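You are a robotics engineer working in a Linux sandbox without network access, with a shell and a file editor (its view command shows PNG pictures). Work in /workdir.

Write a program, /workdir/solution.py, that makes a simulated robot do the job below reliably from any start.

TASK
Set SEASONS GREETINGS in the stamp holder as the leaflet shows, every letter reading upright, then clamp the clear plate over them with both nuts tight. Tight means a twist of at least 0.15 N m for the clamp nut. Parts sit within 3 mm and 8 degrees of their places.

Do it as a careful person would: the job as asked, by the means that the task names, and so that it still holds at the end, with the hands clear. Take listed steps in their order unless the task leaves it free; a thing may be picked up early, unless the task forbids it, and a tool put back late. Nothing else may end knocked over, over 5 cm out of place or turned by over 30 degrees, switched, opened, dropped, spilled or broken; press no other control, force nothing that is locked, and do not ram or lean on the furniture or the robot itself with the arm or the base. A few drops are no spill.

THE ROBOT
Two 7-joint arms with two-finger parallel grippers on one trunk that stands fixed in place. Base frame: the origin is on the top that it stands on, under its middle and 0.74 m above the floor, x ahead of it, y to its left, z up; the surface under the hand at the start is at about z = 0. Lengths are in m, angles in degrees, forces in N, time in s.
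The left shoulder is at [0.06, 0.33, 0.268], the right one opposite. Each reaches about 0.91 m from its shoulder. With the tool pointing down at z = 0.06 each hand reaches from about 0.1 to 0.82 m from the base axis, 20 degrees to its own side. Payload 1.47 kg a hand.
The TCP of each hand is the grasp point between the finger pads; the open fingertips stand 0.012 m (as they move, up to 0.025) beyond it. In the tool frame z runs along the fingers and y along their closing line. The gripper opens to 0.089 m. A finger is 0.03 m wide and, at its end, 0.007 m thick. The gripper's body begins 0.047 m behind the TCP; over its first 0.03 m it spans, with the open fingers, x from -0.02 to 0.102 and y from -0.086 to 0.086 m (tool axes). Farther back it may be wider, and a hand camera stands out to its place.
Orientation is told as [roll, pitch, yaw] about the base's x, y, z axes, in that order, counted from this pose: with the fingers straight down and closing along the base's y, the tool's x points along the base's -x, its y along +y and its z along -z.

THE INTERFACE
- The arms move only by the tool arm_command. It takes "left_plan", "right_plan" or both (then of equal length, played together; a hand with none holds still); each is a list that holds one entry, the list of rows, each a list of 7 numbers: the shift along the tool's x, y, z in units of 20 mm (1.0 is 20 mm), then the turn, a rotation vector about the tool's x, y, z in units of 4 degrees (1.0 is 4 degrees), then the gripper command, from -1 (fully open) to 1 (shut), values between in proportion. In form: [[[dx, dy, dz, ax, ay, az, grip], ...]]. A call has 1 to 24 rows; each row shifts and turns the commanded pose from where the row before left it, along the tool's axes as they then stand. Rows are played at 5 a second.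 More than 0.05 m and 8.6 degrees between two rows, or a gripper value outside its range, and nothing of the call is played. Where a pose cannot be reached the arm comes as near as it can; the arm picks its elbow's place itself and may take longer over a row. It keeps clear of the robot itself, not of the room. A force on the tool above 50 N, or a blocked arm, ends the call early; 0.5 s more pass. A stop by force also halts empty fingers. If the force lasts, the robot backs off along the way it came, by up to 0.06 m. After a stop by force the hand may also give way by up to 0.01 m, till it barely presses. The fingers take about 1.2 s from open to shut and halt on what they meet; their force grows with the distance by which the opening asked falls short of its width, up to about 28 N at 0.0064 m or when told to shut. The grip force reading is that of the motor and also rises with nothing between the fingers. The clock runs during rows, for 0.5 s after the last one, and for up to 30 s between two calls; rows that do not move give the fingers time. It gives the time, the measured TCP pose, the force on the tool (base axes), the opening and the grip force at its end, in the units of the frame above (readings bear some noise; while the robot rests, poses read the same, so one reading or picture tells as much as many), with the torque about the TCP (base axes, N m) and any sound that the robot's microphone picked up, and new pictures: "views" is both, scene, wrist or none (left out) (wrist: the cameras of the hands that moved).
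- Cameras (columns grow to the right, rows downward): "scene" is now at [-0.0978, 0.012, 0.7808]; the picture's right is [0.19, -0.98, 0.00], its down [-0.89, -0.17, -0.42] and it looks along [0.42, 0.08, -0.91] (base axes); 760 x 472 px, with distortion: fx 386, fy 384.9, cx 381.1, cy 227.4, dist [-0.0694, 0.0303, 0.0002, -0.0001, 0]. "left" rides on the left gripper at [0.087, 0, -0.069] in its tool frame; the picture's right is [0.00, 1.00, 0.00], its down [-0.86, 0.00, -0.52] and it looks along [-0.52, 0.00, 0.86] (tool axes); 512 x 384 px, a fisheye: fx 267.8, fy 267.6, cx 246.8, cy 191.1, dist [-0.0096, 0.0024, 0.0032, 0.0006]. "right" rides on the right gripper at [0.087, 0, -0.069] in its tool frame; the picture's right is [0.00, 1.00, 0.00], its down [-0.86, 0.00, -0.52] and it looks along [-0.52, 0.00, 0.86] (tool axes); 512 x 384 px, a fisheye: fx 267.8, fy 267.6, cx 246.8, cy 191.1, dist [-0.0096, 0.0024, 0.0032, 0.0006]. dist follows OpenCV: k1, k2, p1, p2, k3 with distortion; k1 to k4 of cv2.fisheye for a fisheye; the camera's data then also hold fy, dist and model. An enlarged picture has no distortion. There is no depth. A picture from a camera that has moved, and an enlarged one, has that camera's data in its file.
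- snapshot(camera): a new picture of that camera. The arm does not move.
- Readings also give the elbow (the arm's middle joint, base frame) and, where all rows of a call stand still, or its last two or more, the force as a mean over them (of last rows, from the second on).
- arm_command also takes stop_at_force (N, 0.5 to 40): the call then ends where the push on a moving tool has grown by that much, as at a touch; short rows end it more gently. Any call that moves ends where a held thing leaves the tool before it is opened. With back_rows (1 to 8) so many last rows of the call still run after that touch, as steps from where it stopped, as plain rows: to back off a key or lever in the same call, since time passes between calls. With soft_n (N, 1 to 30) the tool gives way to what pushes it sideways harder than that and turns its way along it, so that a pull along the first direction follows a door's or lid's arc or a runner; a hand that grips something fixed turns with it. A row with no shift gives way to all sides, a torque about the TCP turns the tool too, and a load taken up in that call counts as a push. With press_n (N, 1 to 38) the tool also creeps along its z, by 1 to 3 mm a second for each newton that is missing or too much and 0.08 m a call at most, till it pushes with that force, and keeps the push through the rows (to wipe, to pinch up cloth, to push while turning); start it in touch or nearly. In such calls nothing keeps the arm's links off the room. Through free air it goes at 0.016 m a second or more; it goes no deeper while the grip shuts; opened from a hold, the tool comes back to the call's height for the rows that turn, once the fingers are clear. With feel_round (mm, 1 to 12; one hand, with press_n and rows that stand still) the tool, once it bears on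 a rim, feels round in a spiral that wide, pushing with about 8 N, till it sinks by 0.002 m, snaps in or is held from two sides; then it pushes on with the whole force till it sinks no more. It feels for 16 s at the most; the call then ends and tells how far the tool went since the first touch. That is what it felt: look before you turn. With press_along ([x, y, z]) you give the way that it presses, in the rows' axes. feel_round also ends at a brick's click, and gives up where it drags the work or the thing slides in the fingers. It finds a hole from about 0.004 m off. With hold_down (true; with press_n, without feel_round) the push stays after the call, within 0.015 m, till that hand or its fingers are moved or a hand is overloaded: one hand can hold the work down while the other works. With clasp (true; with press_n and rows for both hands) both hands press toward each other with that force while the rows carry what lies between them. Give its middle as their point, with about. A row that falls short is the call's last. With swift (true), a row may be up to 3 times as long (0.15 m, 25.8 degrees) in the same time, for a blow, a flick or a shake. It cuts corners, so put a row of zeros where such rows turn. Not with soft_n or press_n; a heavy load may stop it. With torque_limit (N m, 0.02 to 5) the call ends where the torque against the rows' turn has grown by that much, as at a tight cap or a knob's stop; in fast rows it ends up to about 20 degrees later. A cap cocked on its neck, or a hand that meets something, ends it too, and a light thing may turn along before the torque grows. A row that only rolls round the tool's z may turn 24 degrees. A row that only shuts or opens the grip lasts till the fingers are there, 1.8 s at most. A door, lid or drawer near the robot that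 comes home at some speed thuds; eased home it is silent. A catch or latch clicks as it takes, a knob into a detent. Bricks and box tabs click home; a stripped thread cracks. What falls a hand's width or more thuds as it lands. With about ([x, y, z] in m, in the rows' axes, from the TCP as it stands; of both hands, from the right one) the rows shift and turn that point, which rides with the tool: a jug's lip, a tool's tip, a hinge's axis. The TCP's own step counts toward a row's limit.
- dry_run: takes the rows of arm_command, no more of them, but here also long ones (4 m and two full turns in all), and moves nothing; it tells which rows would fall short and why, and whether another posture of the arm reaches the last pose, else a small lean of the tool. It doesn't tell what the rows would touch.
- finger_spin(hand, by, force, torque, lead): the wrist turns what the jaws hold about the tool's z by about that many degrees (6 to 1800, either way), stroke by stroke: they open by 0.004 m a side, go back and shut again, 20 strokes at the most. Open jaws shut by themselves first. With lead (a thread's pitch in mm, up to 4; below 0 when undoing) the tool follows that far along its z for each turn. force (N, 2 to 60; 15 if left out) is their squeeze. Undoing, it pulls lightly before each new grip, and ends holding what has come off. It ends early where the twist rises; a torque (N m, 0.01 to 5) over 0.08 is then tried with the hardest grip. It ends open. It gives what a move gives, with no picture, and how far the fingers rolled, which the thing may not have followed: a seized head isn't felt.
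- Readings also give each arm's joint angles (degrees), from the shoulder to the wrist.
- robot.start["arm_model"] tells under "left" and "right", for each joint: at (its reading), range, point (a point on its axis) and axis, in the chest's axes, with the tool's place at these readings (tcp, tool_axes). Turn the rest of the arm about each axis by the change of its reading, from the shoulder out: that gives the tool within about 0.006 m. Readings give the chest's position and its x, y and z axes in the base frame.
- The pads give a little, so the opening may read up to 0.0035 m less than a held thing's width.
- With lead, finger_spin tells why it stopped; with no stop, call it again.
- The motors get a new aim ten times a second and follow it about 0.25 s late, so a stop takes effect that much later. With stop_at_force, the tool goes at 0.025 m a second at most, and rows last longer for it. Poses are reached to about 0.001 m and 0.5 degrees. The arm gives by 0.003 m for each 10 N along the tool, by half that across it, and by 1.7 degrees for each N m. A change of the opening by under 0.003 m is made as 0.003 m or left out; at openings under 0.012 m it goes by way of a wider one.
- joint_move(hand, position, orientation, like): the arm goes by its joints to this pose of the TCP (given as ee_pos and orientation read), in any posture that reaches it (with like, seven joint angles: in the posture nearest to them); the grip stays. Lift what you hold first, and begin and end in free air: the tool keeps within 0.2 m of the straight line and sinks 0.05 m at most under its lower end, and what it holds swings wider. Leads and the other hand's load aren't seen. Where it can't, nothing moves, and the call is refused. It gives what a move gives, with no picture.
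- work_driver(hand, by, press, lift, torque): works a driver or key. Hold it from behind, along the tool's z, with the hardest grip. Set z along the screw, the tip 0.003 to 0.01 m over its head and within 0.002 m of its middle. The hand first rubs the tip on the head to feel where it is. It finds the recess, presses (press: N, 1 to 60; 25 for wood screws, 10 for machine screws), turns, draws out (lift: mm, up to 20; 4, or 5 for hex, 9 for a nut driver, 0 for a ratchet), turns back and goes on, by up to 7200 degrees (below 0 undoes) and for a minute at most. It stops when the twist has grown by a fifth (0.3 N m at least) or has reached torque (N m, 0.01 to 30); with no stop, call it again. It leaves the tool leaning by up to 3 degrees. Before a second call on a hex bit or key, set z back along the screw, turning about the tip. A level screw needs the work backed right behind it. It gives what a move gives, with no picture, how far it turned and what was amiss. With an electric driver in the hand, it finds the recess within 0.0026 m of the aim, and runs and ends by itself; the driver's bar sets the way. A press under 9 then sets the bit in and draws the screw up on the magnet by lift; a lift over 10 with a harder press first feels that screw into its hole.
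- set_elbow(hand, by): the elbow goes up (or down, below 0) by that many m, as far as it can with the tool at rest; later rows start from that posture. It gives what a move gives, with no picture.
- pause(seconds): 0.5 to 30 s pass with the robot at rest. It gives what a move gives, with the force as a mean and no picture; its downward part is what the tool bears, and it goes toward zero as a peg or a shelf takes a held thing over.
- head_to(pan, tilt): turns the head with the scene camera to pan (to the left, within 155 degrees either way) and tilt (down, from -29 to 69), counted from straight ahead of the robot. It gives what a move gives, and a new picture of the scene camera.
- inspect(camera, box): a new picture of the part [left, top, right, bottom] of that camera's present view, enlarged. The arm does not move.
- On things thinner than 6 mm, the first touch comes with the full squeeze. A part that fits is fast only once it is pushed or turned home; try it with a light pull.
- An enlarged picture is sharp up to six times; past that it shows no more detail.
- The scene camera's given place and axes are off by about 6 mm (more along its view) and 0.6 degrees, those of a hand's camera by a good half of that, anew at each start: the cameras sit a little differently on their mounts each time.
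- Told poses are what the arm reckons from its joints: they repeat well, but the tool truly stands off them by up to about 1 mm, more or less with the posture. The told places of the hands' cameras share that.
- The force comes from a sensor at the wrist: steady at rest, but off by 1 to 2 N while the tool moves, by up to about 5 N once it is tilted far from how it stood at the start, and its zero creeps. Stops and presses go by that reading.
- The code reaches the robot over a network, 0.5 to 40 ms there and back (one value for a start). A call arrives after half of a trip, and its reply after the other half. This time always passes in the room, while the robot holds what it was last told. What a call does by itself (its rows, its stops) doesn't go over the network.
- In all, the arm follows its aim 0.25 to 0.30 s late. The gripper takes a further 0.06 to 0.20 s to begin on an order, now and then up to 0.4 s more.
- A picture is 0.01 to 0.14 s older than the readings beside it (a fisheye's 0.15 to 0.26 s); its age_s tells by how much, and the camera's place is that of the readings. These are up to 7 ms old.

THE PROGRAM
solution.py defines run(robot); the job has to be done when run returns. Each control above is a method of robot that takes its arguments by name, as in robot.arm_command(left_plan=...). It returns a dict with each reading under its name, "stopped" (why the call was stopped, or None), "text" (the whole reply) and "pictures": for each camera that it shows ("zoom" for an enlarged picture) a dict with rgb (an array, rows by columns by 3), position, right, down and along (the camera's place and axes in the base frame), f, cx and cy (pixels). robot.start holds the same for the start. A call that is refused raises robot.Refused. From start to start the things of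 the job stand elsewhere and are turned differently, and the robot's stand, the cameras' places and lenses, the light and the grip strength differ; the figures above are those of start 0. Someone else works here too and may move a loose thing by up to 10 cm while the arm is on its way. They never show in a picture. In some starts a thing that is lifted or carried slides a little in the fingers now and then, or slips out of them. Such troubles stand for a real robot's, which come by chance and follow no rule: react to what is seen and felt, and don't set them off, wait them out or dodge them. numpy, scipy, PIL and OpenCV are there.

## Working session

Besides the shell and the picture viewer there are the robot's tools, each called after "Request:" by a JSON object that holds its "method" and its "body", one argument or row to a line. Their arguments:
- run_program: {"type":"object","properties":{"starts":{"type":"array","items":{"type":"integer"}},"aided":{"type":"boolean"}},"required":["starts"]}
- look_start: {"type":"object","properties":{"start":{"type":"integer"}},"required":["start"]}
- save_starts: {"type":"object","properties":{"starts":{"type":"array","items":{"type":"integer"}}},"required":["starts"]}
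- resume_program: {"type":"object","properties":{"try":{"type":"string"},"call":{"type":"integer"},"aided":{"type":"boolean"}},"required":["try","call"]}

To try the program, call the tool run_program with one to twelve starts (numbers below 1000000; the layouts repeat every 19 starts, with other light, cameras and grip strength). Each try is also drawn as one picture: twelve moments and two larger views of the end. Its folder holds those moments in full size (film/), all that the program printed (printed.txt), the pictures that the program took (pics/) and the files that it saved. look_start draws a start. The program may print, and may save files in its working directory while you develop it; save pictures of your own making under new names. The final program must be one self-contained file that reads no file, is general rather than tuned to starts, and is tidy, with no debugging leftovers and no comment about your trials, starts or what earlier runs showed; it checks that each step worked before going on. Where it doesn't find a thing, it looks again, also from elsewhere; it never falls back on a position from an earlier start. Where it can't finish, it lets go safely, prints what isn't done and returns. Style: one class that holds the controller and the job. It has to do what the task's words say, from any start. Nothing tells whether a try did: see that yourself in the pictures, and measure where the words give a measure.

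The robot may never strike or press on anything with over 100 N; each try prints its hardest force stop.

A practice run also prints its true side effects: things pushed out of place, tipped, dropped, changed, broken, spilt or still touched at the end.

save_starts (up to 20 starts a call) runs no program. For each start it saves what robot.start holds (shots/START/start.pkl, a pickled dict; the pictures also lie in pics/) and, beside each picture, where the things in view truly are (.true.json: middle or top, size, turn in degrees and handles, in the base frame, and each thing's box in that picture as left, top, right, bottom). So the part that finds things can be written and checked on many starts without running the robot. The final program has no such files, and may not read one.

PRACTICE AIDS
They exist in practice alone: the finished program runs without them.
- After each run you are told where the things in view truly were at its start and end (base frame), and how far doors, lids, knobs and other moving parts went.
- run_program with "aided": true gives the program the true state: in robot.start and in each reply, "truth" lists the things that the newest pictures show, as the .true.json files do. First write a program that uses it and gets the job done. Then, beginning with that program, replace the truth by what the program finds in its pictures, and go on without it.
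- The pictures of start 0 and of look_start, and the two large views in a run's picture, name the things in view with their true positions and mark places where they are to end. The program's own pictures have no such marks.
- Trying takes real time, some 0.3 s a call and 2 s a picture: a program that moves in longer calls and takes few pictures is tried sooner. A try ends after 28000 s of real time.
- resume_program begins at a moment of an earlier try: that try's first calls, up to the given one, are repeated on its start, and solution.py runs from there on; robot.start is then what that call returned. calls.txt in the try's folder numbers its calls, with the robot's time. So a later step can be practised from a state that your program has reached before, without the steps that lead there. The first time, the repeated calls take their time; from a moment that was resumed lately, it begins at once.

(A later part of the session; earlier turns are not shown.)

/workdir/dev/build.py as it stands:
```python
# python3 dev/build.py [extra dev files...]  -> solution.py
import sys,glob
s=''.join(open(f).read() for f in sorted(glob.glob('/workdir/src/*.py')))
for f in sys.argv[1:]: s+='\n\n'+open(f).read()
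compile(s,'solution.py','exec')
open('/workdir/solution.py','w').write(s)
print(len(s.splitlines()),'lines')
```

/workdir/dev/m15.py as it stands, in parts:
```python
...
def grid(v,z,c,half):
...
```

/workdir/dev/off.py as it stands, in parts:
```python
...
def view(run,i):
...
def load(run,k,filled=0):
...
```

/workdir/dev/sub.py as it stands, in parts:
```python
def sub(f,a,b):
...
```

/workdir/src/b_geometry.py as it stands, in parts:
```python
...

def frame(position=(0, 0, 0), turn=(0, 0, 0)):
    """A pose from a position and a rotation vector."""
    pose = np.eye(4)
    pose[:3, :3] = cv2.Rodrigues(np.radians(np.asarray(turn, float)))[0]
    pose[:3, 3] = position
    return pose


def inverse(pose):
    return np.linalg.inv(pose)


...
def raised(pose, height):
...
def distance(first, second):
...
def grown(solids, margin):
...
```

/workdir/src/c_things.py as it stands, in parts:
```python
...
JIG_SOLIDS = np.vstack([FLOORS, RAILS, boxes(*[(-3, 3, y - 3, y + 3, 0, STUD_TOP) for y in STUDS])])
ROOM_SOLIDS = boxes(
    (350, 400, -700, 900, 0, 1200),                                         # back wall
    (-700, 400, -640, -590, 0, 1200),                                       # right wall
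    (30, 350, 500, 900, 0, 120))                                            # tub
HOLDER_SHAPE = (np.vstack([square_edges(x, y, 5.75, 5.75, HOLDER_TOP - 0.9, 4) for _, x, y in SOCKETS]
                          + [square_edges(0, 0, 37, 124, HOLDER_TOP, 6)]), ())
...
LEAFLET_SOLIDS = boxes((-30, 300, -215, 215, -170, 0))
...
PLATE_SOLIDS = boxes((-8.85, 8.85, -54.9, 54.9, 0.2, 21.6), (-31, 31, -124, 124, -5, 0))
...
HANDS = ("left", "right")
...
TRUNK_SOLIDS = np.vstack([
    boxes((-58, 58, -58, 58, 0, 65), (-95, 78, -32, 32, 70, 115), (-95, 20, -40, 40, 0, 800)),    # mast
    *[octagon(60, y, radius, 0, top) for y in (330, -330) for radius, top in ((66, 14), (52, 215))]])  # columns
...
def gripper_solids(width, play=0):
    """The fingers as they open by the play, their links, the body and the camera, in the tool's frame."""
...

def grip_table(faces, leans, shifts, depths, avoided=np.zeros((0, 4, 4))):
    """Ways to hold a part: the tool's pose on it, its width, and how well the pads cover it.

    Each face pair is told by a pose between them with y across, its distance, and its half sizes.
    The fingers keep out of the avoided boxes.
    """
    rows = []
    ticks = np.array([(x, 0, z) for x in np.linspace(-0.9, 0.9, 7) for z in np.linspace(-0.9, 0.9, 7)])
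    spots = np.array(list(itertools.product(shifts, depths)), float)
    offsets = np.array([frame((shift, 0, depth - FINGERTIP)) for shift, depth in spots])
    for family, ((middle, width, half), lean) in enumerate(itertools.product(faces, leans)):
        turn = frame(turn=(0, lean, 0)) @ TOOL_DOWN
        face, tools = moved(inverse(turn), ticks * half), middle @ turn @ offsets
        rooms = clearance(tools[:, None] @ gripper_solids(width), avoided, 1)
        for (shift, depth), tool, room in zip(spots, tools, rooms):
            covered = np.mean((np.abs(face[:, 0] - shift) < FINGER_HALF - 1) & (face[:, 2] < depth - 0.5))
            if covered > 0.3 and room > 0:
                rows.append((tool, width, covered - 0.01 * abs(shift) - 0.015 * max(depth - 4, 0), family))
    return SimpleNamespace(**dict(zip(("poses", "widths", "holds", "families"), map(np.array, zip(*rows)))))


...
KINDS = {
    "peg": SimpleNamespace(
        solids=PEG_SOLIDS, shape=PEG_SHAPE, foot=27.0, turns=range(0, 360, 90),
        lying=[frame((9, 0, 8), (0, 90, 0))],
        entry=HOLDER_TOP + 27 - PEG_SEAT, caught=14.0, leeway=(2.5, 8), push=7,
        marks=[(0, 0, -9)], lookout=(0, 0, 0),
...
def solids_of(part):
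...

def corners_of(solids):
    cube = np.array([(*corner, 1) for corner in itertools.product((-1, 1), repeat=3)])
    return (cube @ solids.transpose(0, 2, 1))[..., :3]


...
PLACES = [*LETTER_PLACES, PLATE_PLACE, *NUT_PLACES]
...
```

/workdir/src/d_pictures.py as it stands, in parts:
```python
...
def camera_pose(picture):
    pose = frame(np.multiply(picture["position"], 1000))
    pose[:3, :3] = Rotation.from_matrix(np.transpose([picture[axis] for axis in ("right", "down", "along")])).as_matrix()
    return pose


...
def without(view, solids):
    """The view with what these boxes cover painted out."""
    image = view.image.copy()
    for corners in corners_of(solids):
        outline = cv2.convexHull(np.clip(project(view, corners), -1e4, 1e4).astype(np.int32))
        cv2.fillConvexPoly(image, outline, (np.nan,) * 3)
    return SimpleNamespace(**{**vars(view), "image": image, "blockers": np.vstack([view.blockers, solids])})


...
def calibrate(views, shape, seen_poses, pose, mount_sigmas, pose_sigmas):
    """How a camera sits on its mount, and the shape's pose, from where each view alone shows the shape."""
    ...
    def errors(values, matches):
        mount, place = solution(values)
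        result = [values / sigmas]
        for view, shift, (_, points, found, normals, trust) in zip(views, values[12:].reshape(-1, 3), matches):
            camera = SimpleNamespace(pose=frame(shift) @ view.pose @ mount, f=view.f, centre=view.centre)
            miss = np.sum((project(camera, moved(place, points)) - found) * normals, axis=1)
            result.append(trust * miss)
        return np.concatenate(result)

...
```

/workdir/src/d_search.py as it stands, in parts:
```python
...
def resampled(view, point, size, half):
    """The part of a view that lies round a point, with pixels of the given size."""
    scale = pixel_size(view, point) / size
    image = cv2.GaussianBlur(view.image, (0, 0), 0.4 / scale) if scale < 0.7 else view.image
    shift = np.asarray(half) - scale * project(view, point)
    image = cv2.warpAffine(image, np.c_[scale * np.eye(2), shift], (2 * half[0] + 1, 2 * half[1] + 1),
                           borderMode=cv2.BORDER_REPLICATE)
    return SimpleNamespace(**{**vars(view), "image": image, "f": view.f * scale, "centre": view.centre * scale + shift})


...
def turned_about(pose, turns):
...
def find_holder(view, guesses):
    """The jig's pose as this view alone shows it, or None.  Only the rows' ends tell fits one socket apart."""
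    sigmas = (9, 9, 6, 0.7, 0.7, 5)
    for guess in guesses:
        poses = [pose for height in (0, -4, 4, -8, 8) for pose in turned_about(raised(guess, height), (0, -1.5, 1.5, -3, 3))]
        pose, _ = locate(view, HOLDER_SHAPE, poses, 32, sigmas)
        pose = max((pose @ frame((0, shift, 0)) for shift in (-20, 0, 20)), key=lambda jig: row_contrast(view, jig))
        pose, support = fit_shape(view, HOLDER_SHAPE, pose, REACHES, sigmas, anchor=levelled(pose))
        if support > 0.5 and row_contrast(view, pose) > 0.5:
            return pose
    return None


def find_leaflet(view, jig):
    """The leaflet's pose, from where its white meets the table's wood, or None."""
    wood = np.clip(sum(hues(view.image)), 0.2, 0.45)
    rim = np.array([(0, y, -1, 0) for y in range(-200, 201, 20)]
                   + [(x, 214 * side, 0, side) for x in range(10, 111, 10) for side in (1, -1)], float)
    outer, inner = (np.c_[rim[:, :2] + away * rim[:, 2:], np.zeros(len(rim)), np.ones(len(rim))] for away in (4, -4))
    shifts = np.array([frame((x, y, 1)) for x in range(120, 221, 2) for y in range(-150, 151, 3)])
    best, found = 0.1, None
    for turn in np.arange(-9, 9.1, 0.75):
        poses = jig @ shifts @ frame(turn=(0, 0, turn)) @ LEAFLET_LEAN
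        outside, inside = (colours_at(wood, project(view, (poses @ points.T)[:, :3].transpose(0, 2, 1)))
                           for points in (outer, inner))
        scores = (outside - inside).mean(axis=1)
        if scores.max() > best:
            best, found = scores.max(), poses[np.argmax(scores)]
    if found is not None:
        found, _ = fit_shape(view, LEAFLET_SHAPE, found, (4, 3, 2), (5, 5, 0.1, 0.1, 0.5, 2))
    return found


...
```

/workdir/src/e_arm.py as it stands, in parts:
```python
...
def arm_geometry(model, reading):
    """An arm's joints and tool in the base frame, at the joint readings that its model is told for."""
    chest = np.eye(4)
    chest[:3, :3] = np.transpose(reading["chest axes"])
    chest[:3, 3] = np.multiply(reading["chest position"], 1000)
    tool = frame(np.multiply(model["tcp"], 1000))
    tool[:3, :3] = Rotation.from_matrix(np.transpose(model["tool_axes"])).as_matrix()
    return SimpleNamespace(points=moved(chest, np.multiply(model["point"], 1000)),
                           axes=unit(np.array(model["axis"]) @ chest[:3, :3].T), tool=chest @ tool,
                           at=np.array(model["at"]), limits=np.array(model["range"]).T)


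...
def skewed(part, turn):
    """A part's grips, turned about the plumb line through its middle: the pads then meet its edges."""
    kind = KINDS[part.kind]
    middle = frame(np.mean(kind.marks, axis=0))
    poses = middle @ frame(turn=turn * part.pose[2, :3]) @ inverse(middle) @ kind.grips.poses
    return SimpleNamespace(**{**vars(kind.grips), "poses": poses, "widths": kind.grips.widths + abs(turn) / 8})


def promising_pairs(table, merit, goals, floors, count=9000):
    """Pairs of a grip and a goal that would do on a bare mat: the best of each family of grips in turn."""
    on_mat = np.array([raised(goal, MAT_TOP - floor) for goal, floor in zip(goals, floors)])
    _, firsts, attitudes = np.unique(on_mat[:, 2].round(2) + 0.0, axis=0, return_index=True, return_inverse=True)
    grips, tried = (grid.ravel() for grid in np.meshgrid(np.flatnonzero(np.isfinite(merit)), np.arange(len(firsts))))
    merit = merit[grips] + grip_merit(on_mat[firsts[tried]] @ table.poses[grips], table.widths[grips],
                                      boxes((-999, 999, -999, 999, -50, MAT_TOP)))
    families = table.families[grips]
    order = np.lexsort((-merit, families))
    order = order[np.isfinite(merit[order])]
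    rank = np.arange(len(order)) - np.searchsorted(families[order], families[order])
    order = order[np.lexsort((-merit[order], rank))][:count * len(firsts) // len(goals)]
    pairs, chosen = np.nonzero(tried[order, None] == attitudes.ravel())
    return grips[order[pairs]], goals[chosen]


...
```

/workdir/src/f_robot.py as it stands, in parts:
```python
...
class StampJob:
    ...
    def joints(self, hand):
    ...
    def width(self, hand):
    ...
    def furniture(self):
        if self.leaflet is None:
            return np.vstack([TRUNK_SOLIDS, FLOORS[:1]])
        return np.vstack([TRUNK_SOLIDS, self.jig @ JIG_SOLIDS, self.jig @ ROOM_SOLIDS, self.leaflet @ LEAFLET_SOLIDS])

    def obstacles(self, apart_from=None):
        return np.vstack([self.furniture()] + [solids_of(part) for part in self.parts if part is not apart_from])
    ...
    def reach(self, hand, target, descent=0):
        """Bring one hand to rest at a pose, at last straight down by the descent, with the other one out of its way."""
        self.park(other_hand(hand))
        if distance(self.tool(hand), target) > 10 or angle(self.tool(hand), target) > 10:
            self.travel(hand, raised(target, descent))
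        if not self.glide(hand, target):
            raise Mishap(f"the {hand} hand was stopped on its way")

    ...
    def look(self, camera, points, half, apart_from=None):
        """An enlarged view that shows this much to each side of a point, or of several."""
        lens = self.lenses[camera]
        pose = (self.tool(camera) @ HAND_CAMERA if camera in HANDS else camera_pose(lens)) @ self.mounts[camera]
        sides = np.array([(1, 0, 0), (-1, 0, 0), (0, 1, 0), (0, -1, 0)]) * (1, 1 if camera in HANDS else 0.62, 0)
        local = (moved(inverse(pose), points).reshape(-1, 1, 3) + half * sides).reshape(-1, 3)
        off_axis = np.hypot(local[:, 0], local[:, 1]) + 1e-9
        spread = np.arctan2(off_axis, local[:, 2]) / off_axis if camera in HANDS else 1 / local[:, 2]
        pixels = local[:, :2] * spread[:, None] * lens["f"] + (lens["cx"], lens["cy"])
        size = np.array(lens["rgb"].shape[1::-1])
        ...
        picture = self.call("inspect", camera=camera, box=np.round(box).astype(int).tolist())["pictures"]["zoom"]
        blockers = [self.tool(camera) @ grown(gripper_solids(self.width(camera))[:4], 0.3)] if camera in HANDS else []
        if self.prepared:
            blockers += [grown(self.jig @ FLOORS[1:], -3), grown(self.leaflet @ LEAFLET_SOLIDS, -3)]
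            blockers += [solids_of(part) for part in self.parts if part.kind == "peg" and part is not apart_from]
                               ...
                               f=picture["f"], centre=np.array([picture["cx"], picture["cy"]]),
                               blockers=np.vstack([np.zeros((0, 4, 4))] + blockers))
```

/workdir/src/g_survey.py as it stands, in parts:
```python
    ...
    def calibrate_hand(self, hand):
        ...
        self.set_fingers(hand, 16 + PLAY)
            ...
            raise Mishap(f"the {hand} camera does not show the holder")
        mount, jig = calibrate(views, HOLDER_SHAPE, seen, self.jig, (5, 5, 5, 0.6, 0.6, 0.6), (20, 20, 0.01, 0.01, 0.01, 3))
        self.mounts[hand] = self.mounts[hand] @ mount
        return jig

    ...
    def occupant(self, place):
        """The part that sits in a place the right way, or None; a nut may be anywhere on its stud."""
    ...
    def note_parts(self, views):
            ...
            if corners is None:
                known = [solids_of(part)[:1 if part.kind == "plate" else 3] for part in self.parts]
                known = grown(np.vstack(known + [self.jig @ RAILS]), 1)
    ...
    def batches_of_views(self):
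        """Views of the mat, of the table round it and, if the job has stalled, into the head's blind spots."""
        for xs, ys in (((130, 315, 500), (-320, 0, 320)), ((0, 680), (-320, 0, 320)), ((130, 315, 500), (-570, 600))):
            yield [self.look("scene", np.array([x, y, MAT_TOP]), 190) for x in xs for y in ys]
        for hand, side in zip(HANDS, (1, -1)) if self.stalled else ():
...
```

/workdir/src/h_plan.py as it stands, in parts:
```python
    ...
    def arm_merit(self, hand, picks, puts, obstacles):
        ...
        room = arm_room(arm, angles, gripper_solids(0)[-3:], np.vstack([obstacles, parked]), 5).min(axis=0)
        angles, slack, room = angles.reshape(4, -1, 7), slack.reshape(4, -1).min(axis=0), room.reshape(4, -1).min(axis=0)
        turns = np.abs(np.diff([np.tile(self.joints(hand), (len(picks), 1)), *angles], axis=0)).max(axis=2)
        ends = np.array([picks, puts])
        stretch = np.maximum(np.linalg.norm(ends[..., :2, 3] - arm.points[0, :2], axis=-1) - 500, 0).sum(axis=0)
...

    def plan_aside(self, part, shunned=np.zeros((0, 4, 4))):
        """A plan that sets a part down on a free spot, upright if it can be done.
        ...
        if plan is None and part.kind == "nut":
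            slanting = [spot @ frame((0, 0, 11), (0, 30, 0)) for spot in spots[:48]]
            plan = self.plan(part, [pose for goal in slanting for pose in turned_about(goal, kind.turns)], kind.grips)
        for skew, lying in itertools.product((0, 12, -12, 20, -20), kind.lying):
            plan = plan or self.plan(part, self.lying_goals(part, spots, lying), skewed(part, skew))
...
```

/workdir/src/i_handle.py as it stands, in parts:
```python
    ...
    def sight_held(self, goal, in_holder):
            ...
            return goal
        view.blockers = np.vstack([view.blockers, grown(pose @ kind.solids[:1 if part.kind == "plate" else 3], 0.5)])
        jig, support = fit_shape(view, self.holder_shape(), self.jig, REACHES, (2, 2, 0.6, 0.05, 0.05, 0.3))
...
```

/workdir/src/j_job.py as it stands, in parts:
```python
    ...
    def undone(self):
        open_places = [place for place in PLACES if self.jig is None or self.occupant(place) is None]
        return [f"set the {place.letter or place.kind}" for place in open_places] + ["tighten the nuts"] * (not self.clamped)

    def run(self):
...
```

```bash
cd /workdir; cat > /tmp/e6.py <<'E'
exec(open('dev/sub.py').read())
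sub('src/b_geometry.py','''def inverse(pose):''','''def from_axes(position, axes):
    """A pose from a position in m and its three axes, as the robot tells them."""
    pose = frame(np.multiply(position, 1000))
    pose[:3, :3] = Rotation.from_matrix(np.transpose(axes)).as_matrix()
    return pose


def inverse(pose):''')
sub('src/d_pictures.py','''    pose = frame(np.multiply(picture["position"], 1000))
    pose[:3, :3] = Rotation.from_matrix(np.transpose([picture[axis] for axis in ("right", "down", "along")])).as_matrix()
    return pose
''','''    return from_axes(picture["position"], [picture[axis] for axis in ("right", "down", "along")])


def changed(record, **values):
    return SimpleNamespace(**{**vars(record), **values})
''')
sub('src/d_pictures.py','''SimpleNamespace(**{**vars(view), "image": image, "blockers": np.vstack([view.blockers, solids])})''','''changed(view, image=image, blockers=np.vstack([view.blockers, solids]))''')
sub('src/d_pictures.py','''SimpleNamespace(pose=frame(shift) @ view.pose @ mount, f=view.f, centre=view.centre)''','''changed(view, pose=frame(shift) @ view.pose @ mount)''')
sub('src/d_search.py','''SimpleNamespace(**{**vars(view), "image": image, "f": view.f * scale, "centre": view.centre * scale + shift})''','''changed(view, image=image, f=view.f * scale, centre=view.centre * scale + shift)''')
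sub('src/e_arm.py','''SimpleNamespace(**{**vars(kind.grips), "poses": poses, "widths": kind.grips.widths + abs(turn) / 8})''','''changed(kind.grips, poses=poses, widths=kind.grips.widths + abs(turn) / 8)''')
sub('src/e_arm.py','''    chest = np.eye(4)
    chest[:3, :3] = np.transpose(reading["chest axes"])
    chest[:3, 3] = np.multiply(reading["chest position"], 1000)
    tool = frame(np.multiply(model["tcp"], 1000))
    tool[:3, :3] = Rotation.from_matrix(np.transpose(model["tool_axes"])).as_matrix()
''','''    chest = from_axes(reading["chest position"], reading["chest axes"])
    tool = from_axes(model["tcp"], model["tool_axes"])
''')
sub('src/d_search.py','''        poses = [pose for height in (0, -4, 4, -8, 8) for pose in turned_about(raised(guess, height), (0, -1.5, 1.5, -3, 3))]
''','''        poses = [pose for height in (0, -4, 4, -8, 8)
                 for pose in turned_about(raised(guess, height), (0, -1.5, 1.5, -3, 3))]
''')
sub('src/d_search.py','''    outer, inner = (np.c_[rim[:, :2] + away * rim[:, 2:], np.zeros(len(rim)), np.ones(len(rim))] for away in (4, -4))
''','''    outer, inner = (np.array([(*(row[:2] + away * row[2:]), 0, 1) for row in rim]) for away in (4, -4))
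''')
sub('src/e_arm.py','''    grips, tried = (grid.ravel() for grid in np.meshgrid(np.flatnonzero(np.isfinite(merit)), np.arange(len(firsts))))
''','''    grips, tried = map(np.ravel, np.meshgrid(np.flatnonzero(np.isfinite(merit)), np.arange(len(firsts))))
''')
sub('src/f_robot.py','''        return np.vstack([TRUNK_SOLIDS, self.jig @ JIG_SOLIDS, self.jig @ ROOM_SOLIDS, self.leaflet @ LEAFLET_SOLIDS])
''','''        return np.vstack([TRUNK_SOLIDS, self.jig @ JIG_SOLIDS, self.jig @ ROOM_SOLIDS,
                          self.leaflet @ LEAFLET_SOLIDS])
''')
sub('src/f_robot.py','''Bring one hand to rest at a pose, at last straight down by the descent, with the other one out of its way.''','''Park the other hand and bring this one to rest at a pose, at last straight down by the descent.''')
sub('src/f_robot.py','''        blockers = [self.tool(camera) @ grown(gripper_solids(self.width(camera))[:4], 0.3)] if camera in HANDS else []
        if self.prepared:
''','''        blockers = [NO_SOLIDS]
        if camera in HANDS:
            blockers += [self.tool(camera) @ grown(gripper_solids(self.width(camera))[:4], 0.3)]
        if self.prepared:
''')
sub('src/f_robot.py','''                               blockers=np.vstack([np.zeros((0, 4, 4))] + blockers))''','''                               blockers=np.vstack(blockers))''')
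sub('src/b_geometry.py','''def frame(position''','''NO_SOLIDS = np.zeros((0, 4, 4))


def frame(position''')
sub('src/c_things.py','avoided=np.zeros((0, 4, 4))','avoided=NO_SOLIDS')
sub('src/h_plan.py','shunned=np.zeros((0, 4, 4))','shunned=NO_SOLIDS')
sub('src/g_survey.py','''        mount, jig = calibrate(views, HOLDER_SHAPE, seen, self.jig, (5, 5, 5, 0.6, 0.6, 0.6), (20, 20, 0.01, 0.01, 0.01, 3))
''','''        mount, jig = calibrate(views, HOLDER_SHAPE, seen, self.jig, (5, 5, 5, 0.6, 0.6, 0.6),
                               (20, 20, 0.01, 0.01, 0.01, 3))
''')
sub('src/g_survey.py','''        for xs, ys in (((130, 315, 500), (-320, 0, 320)), ((0, 680), (-320, 0, 320)), ((130, 315, 500), (-570, 600))):
''','''        rows, columns = (130, 315, 500), (-320, 0, 320)
        for xs, ys in ((rows, columns), ((0, 680), columns), (rows, (-570, 600))):
''')
sub('src/h_plan.py','''        angles, slack, room = angles.reshape(4, -1, 7), slack.reshape(4, -1).min(axis=0), room.reshape(4, -1).min(axis=0)
        turns = np.abs(np.diff([np.tile(self.joints(hand), (len(picks), 1)), *angles], axis=0)).max(axis=2)
''','''        slack, room = slack.reshape(4, -1).min(axis=0), room.reshape(4, -1).min(axis=0)
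        stops = [np.tile(self.joints(hand), (len(picks), 1)), *angles.reshape(4, -1, 7)]
        turns = np.abs(np.diff(stops, axis=0)).max(axis=2)
''')
sub('src/h_plan.py','''            slanting = [spot @ frame((0, 0, 11), (0, 30, 0)) for spot in spots[:48]]
            plan = self.plan(part, [pose for goal in slanting for pose in turned_about(goal, kind.turns)], kind.grips)
''','''            slanting = [pose for spot in spots[:48]
                        for pose in turned_about(spot @ frame((0, 0, 11), (0, 30, 0)), kind.turns)]
            plan = self.plan(part, slanting, kind.grips)
''')
sub('src/c_things.py','''def corners_of(solids):''','''def opaque_solids(kind):
    return PLATE_SOLIDS[:1] if kind == "plate" else KINDS[kind].solids[:3]


def corners_of(solids):''')
sub('src/i_handle.py','''grown(pose @ kind.solids[:1 if part.kind == "plate" else 3], 0.5)''','''grown(pose @ opaque_solids(part.kind), 0.5)''')
sub('src/g_survey.py','''[solids_of(part)[:1 if part.kind == "plate" else 3] for part in self.parts]''','''[part.pose @ opaque_solids(part.kind) for part in self.parts]''')
sub('src/j_job.py','''        open_places = [place for place in PLACES if self.jig is None or self.occupant(place) is None]
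        return [f"set the {place.letter or place.kind}" for place in open_places] + ["tighten the nuts"] * (not self.clamped)
''','''        steps = [f"set the {place.letter or place.kind}" for place in PLACES if self.occupant(place) is None] \\
            if self.prepared else ["find the holder and set the parts"]
        return steps if self.clamped else steps + ["tighten the nuts"]
''')
sub('src/j_job.py','''        steps = [f"set the {place.letter or place.kind}" for place in PLACES if self.occupant(place) is None] \\
            if self.prepared else ["find the holder and set the parts"]
        return steps if self.clamped else steps + ["tighten the nuts"]
''','''        steps = [f"set the {place.letter or place.kind}" for place in PLACES
                 if not self.prepared or self.occupant(place) is None]
        return steps if self.clamped else steps + ["tighten the nuts"]
''')
E
python3 /tmp/e6.py; python3 dev/build.py dev/tail.py; awk 'length>116{print FILENAME":"FNR": "length": "$0}' src/*.py; export OMP_NUM_THREADS=1; rm -f /tmp/parts_035_start5* /tmp/parts_035_start61*; (python3 dev/kin.py 035_start57 > /tmp/o0 2>&1 & python3 dev/kin.py 035_start61 > /tmp/o1 2>&1; wait); cat /tmp/o0 /tmp/o1 | grep -v FINAL; python3 - <<'E'
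exec(open('/workdir/dev/off.py').read())
v=view('035_start61',34); m,j,l,_=pickle.load(open('/workdir/runs/035_start61/prepared.pkl','rb')); print(distance(find_leaflet(v,j),l))
v=view('035_start61',33); s=find_holder(v,[j]); print(calibrate([v],HOLDER_SHAPE,[s],j,(5,5,8,.6,.6,.6),(.01,)*6)[0][:3,3], m['scene'][:3,3])
E
```

```text
1942 lines
035_start57 layout 0 {} OK 23s swings 76
     r aside plate[146, 188, 13] t4 19/22->[230, 10, 22] t0
     l aside nut[133, -23, 8] t0 8/7->[205, -25, 18] t0
     l aside nut[119, -156, 8] t0 8/7->[378, 259, 35] t0
035_start61 layout 4 {} OK 16s swings 78
     r aside peg[474, 328, 8] t90 52/38->[428, -241, 54] t0
     l aside nut[221, -294, 13] t44 11/38->[372, 161, 35] t0
0.24938138773639235
[-2.7 -6.5 -4.5] [-2.8 -6.3 -4.3]
```

```bash
cd /workdir && ls && ls src dev && wc -l src/*.py solution.py && python3 dev/build.py dev/tail.py && wc -l solution.py
```

```text
dev
pics
runs
scratch
shots
solution.py
src
start0
dev:
base0.py
build.py
crops.py
dv.py
fit0.py
glyphs.py
held.py
kin.py
kin0.py
ld.py
lg.py
lg.sh
m1.py
m10.py
m11.py
m12.py
m13.py
m14.py
m15.py
m16.py
m17.py
m18.py
m19.py
m2.py
m20.py
m21.py
m3.py
m4.py
m5.py
m6.py
m7.py
m8.py
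m9.py
mont.py
off.py
old_geometry.py
sub.py
sv.py
t1.py
t2.py
t3.py
t4.py
t5.py
t6.py
t7.py
t8.py
tail.py
truth.py
x1.py
x2.py
x3.py
x4.py
x5.py
x6.py
x7.py
x8.py
x9.py

src:
a_head.py
b_geometry.py
c_things.py
d_pictures.py
d_search.py
e_arm.py
f_robot.py
g_survey.py
h_plan.py
i_handle.py
j_job.py
    21 src/a_head.py
   219 src/b_geometry.py
   225 src/c_things.py
   171 src/d_pictures.py
   306 src/d_search.py
   128 src/e_arm.py
   174 src/f_robot.py
   142 src/g_survey.py
   130 src/h_plan.py
   178 src/i_handle.py
   138 src/j_job.py
  1942 solution.py
  3774 total
1942 lines
1942 solution.py
```

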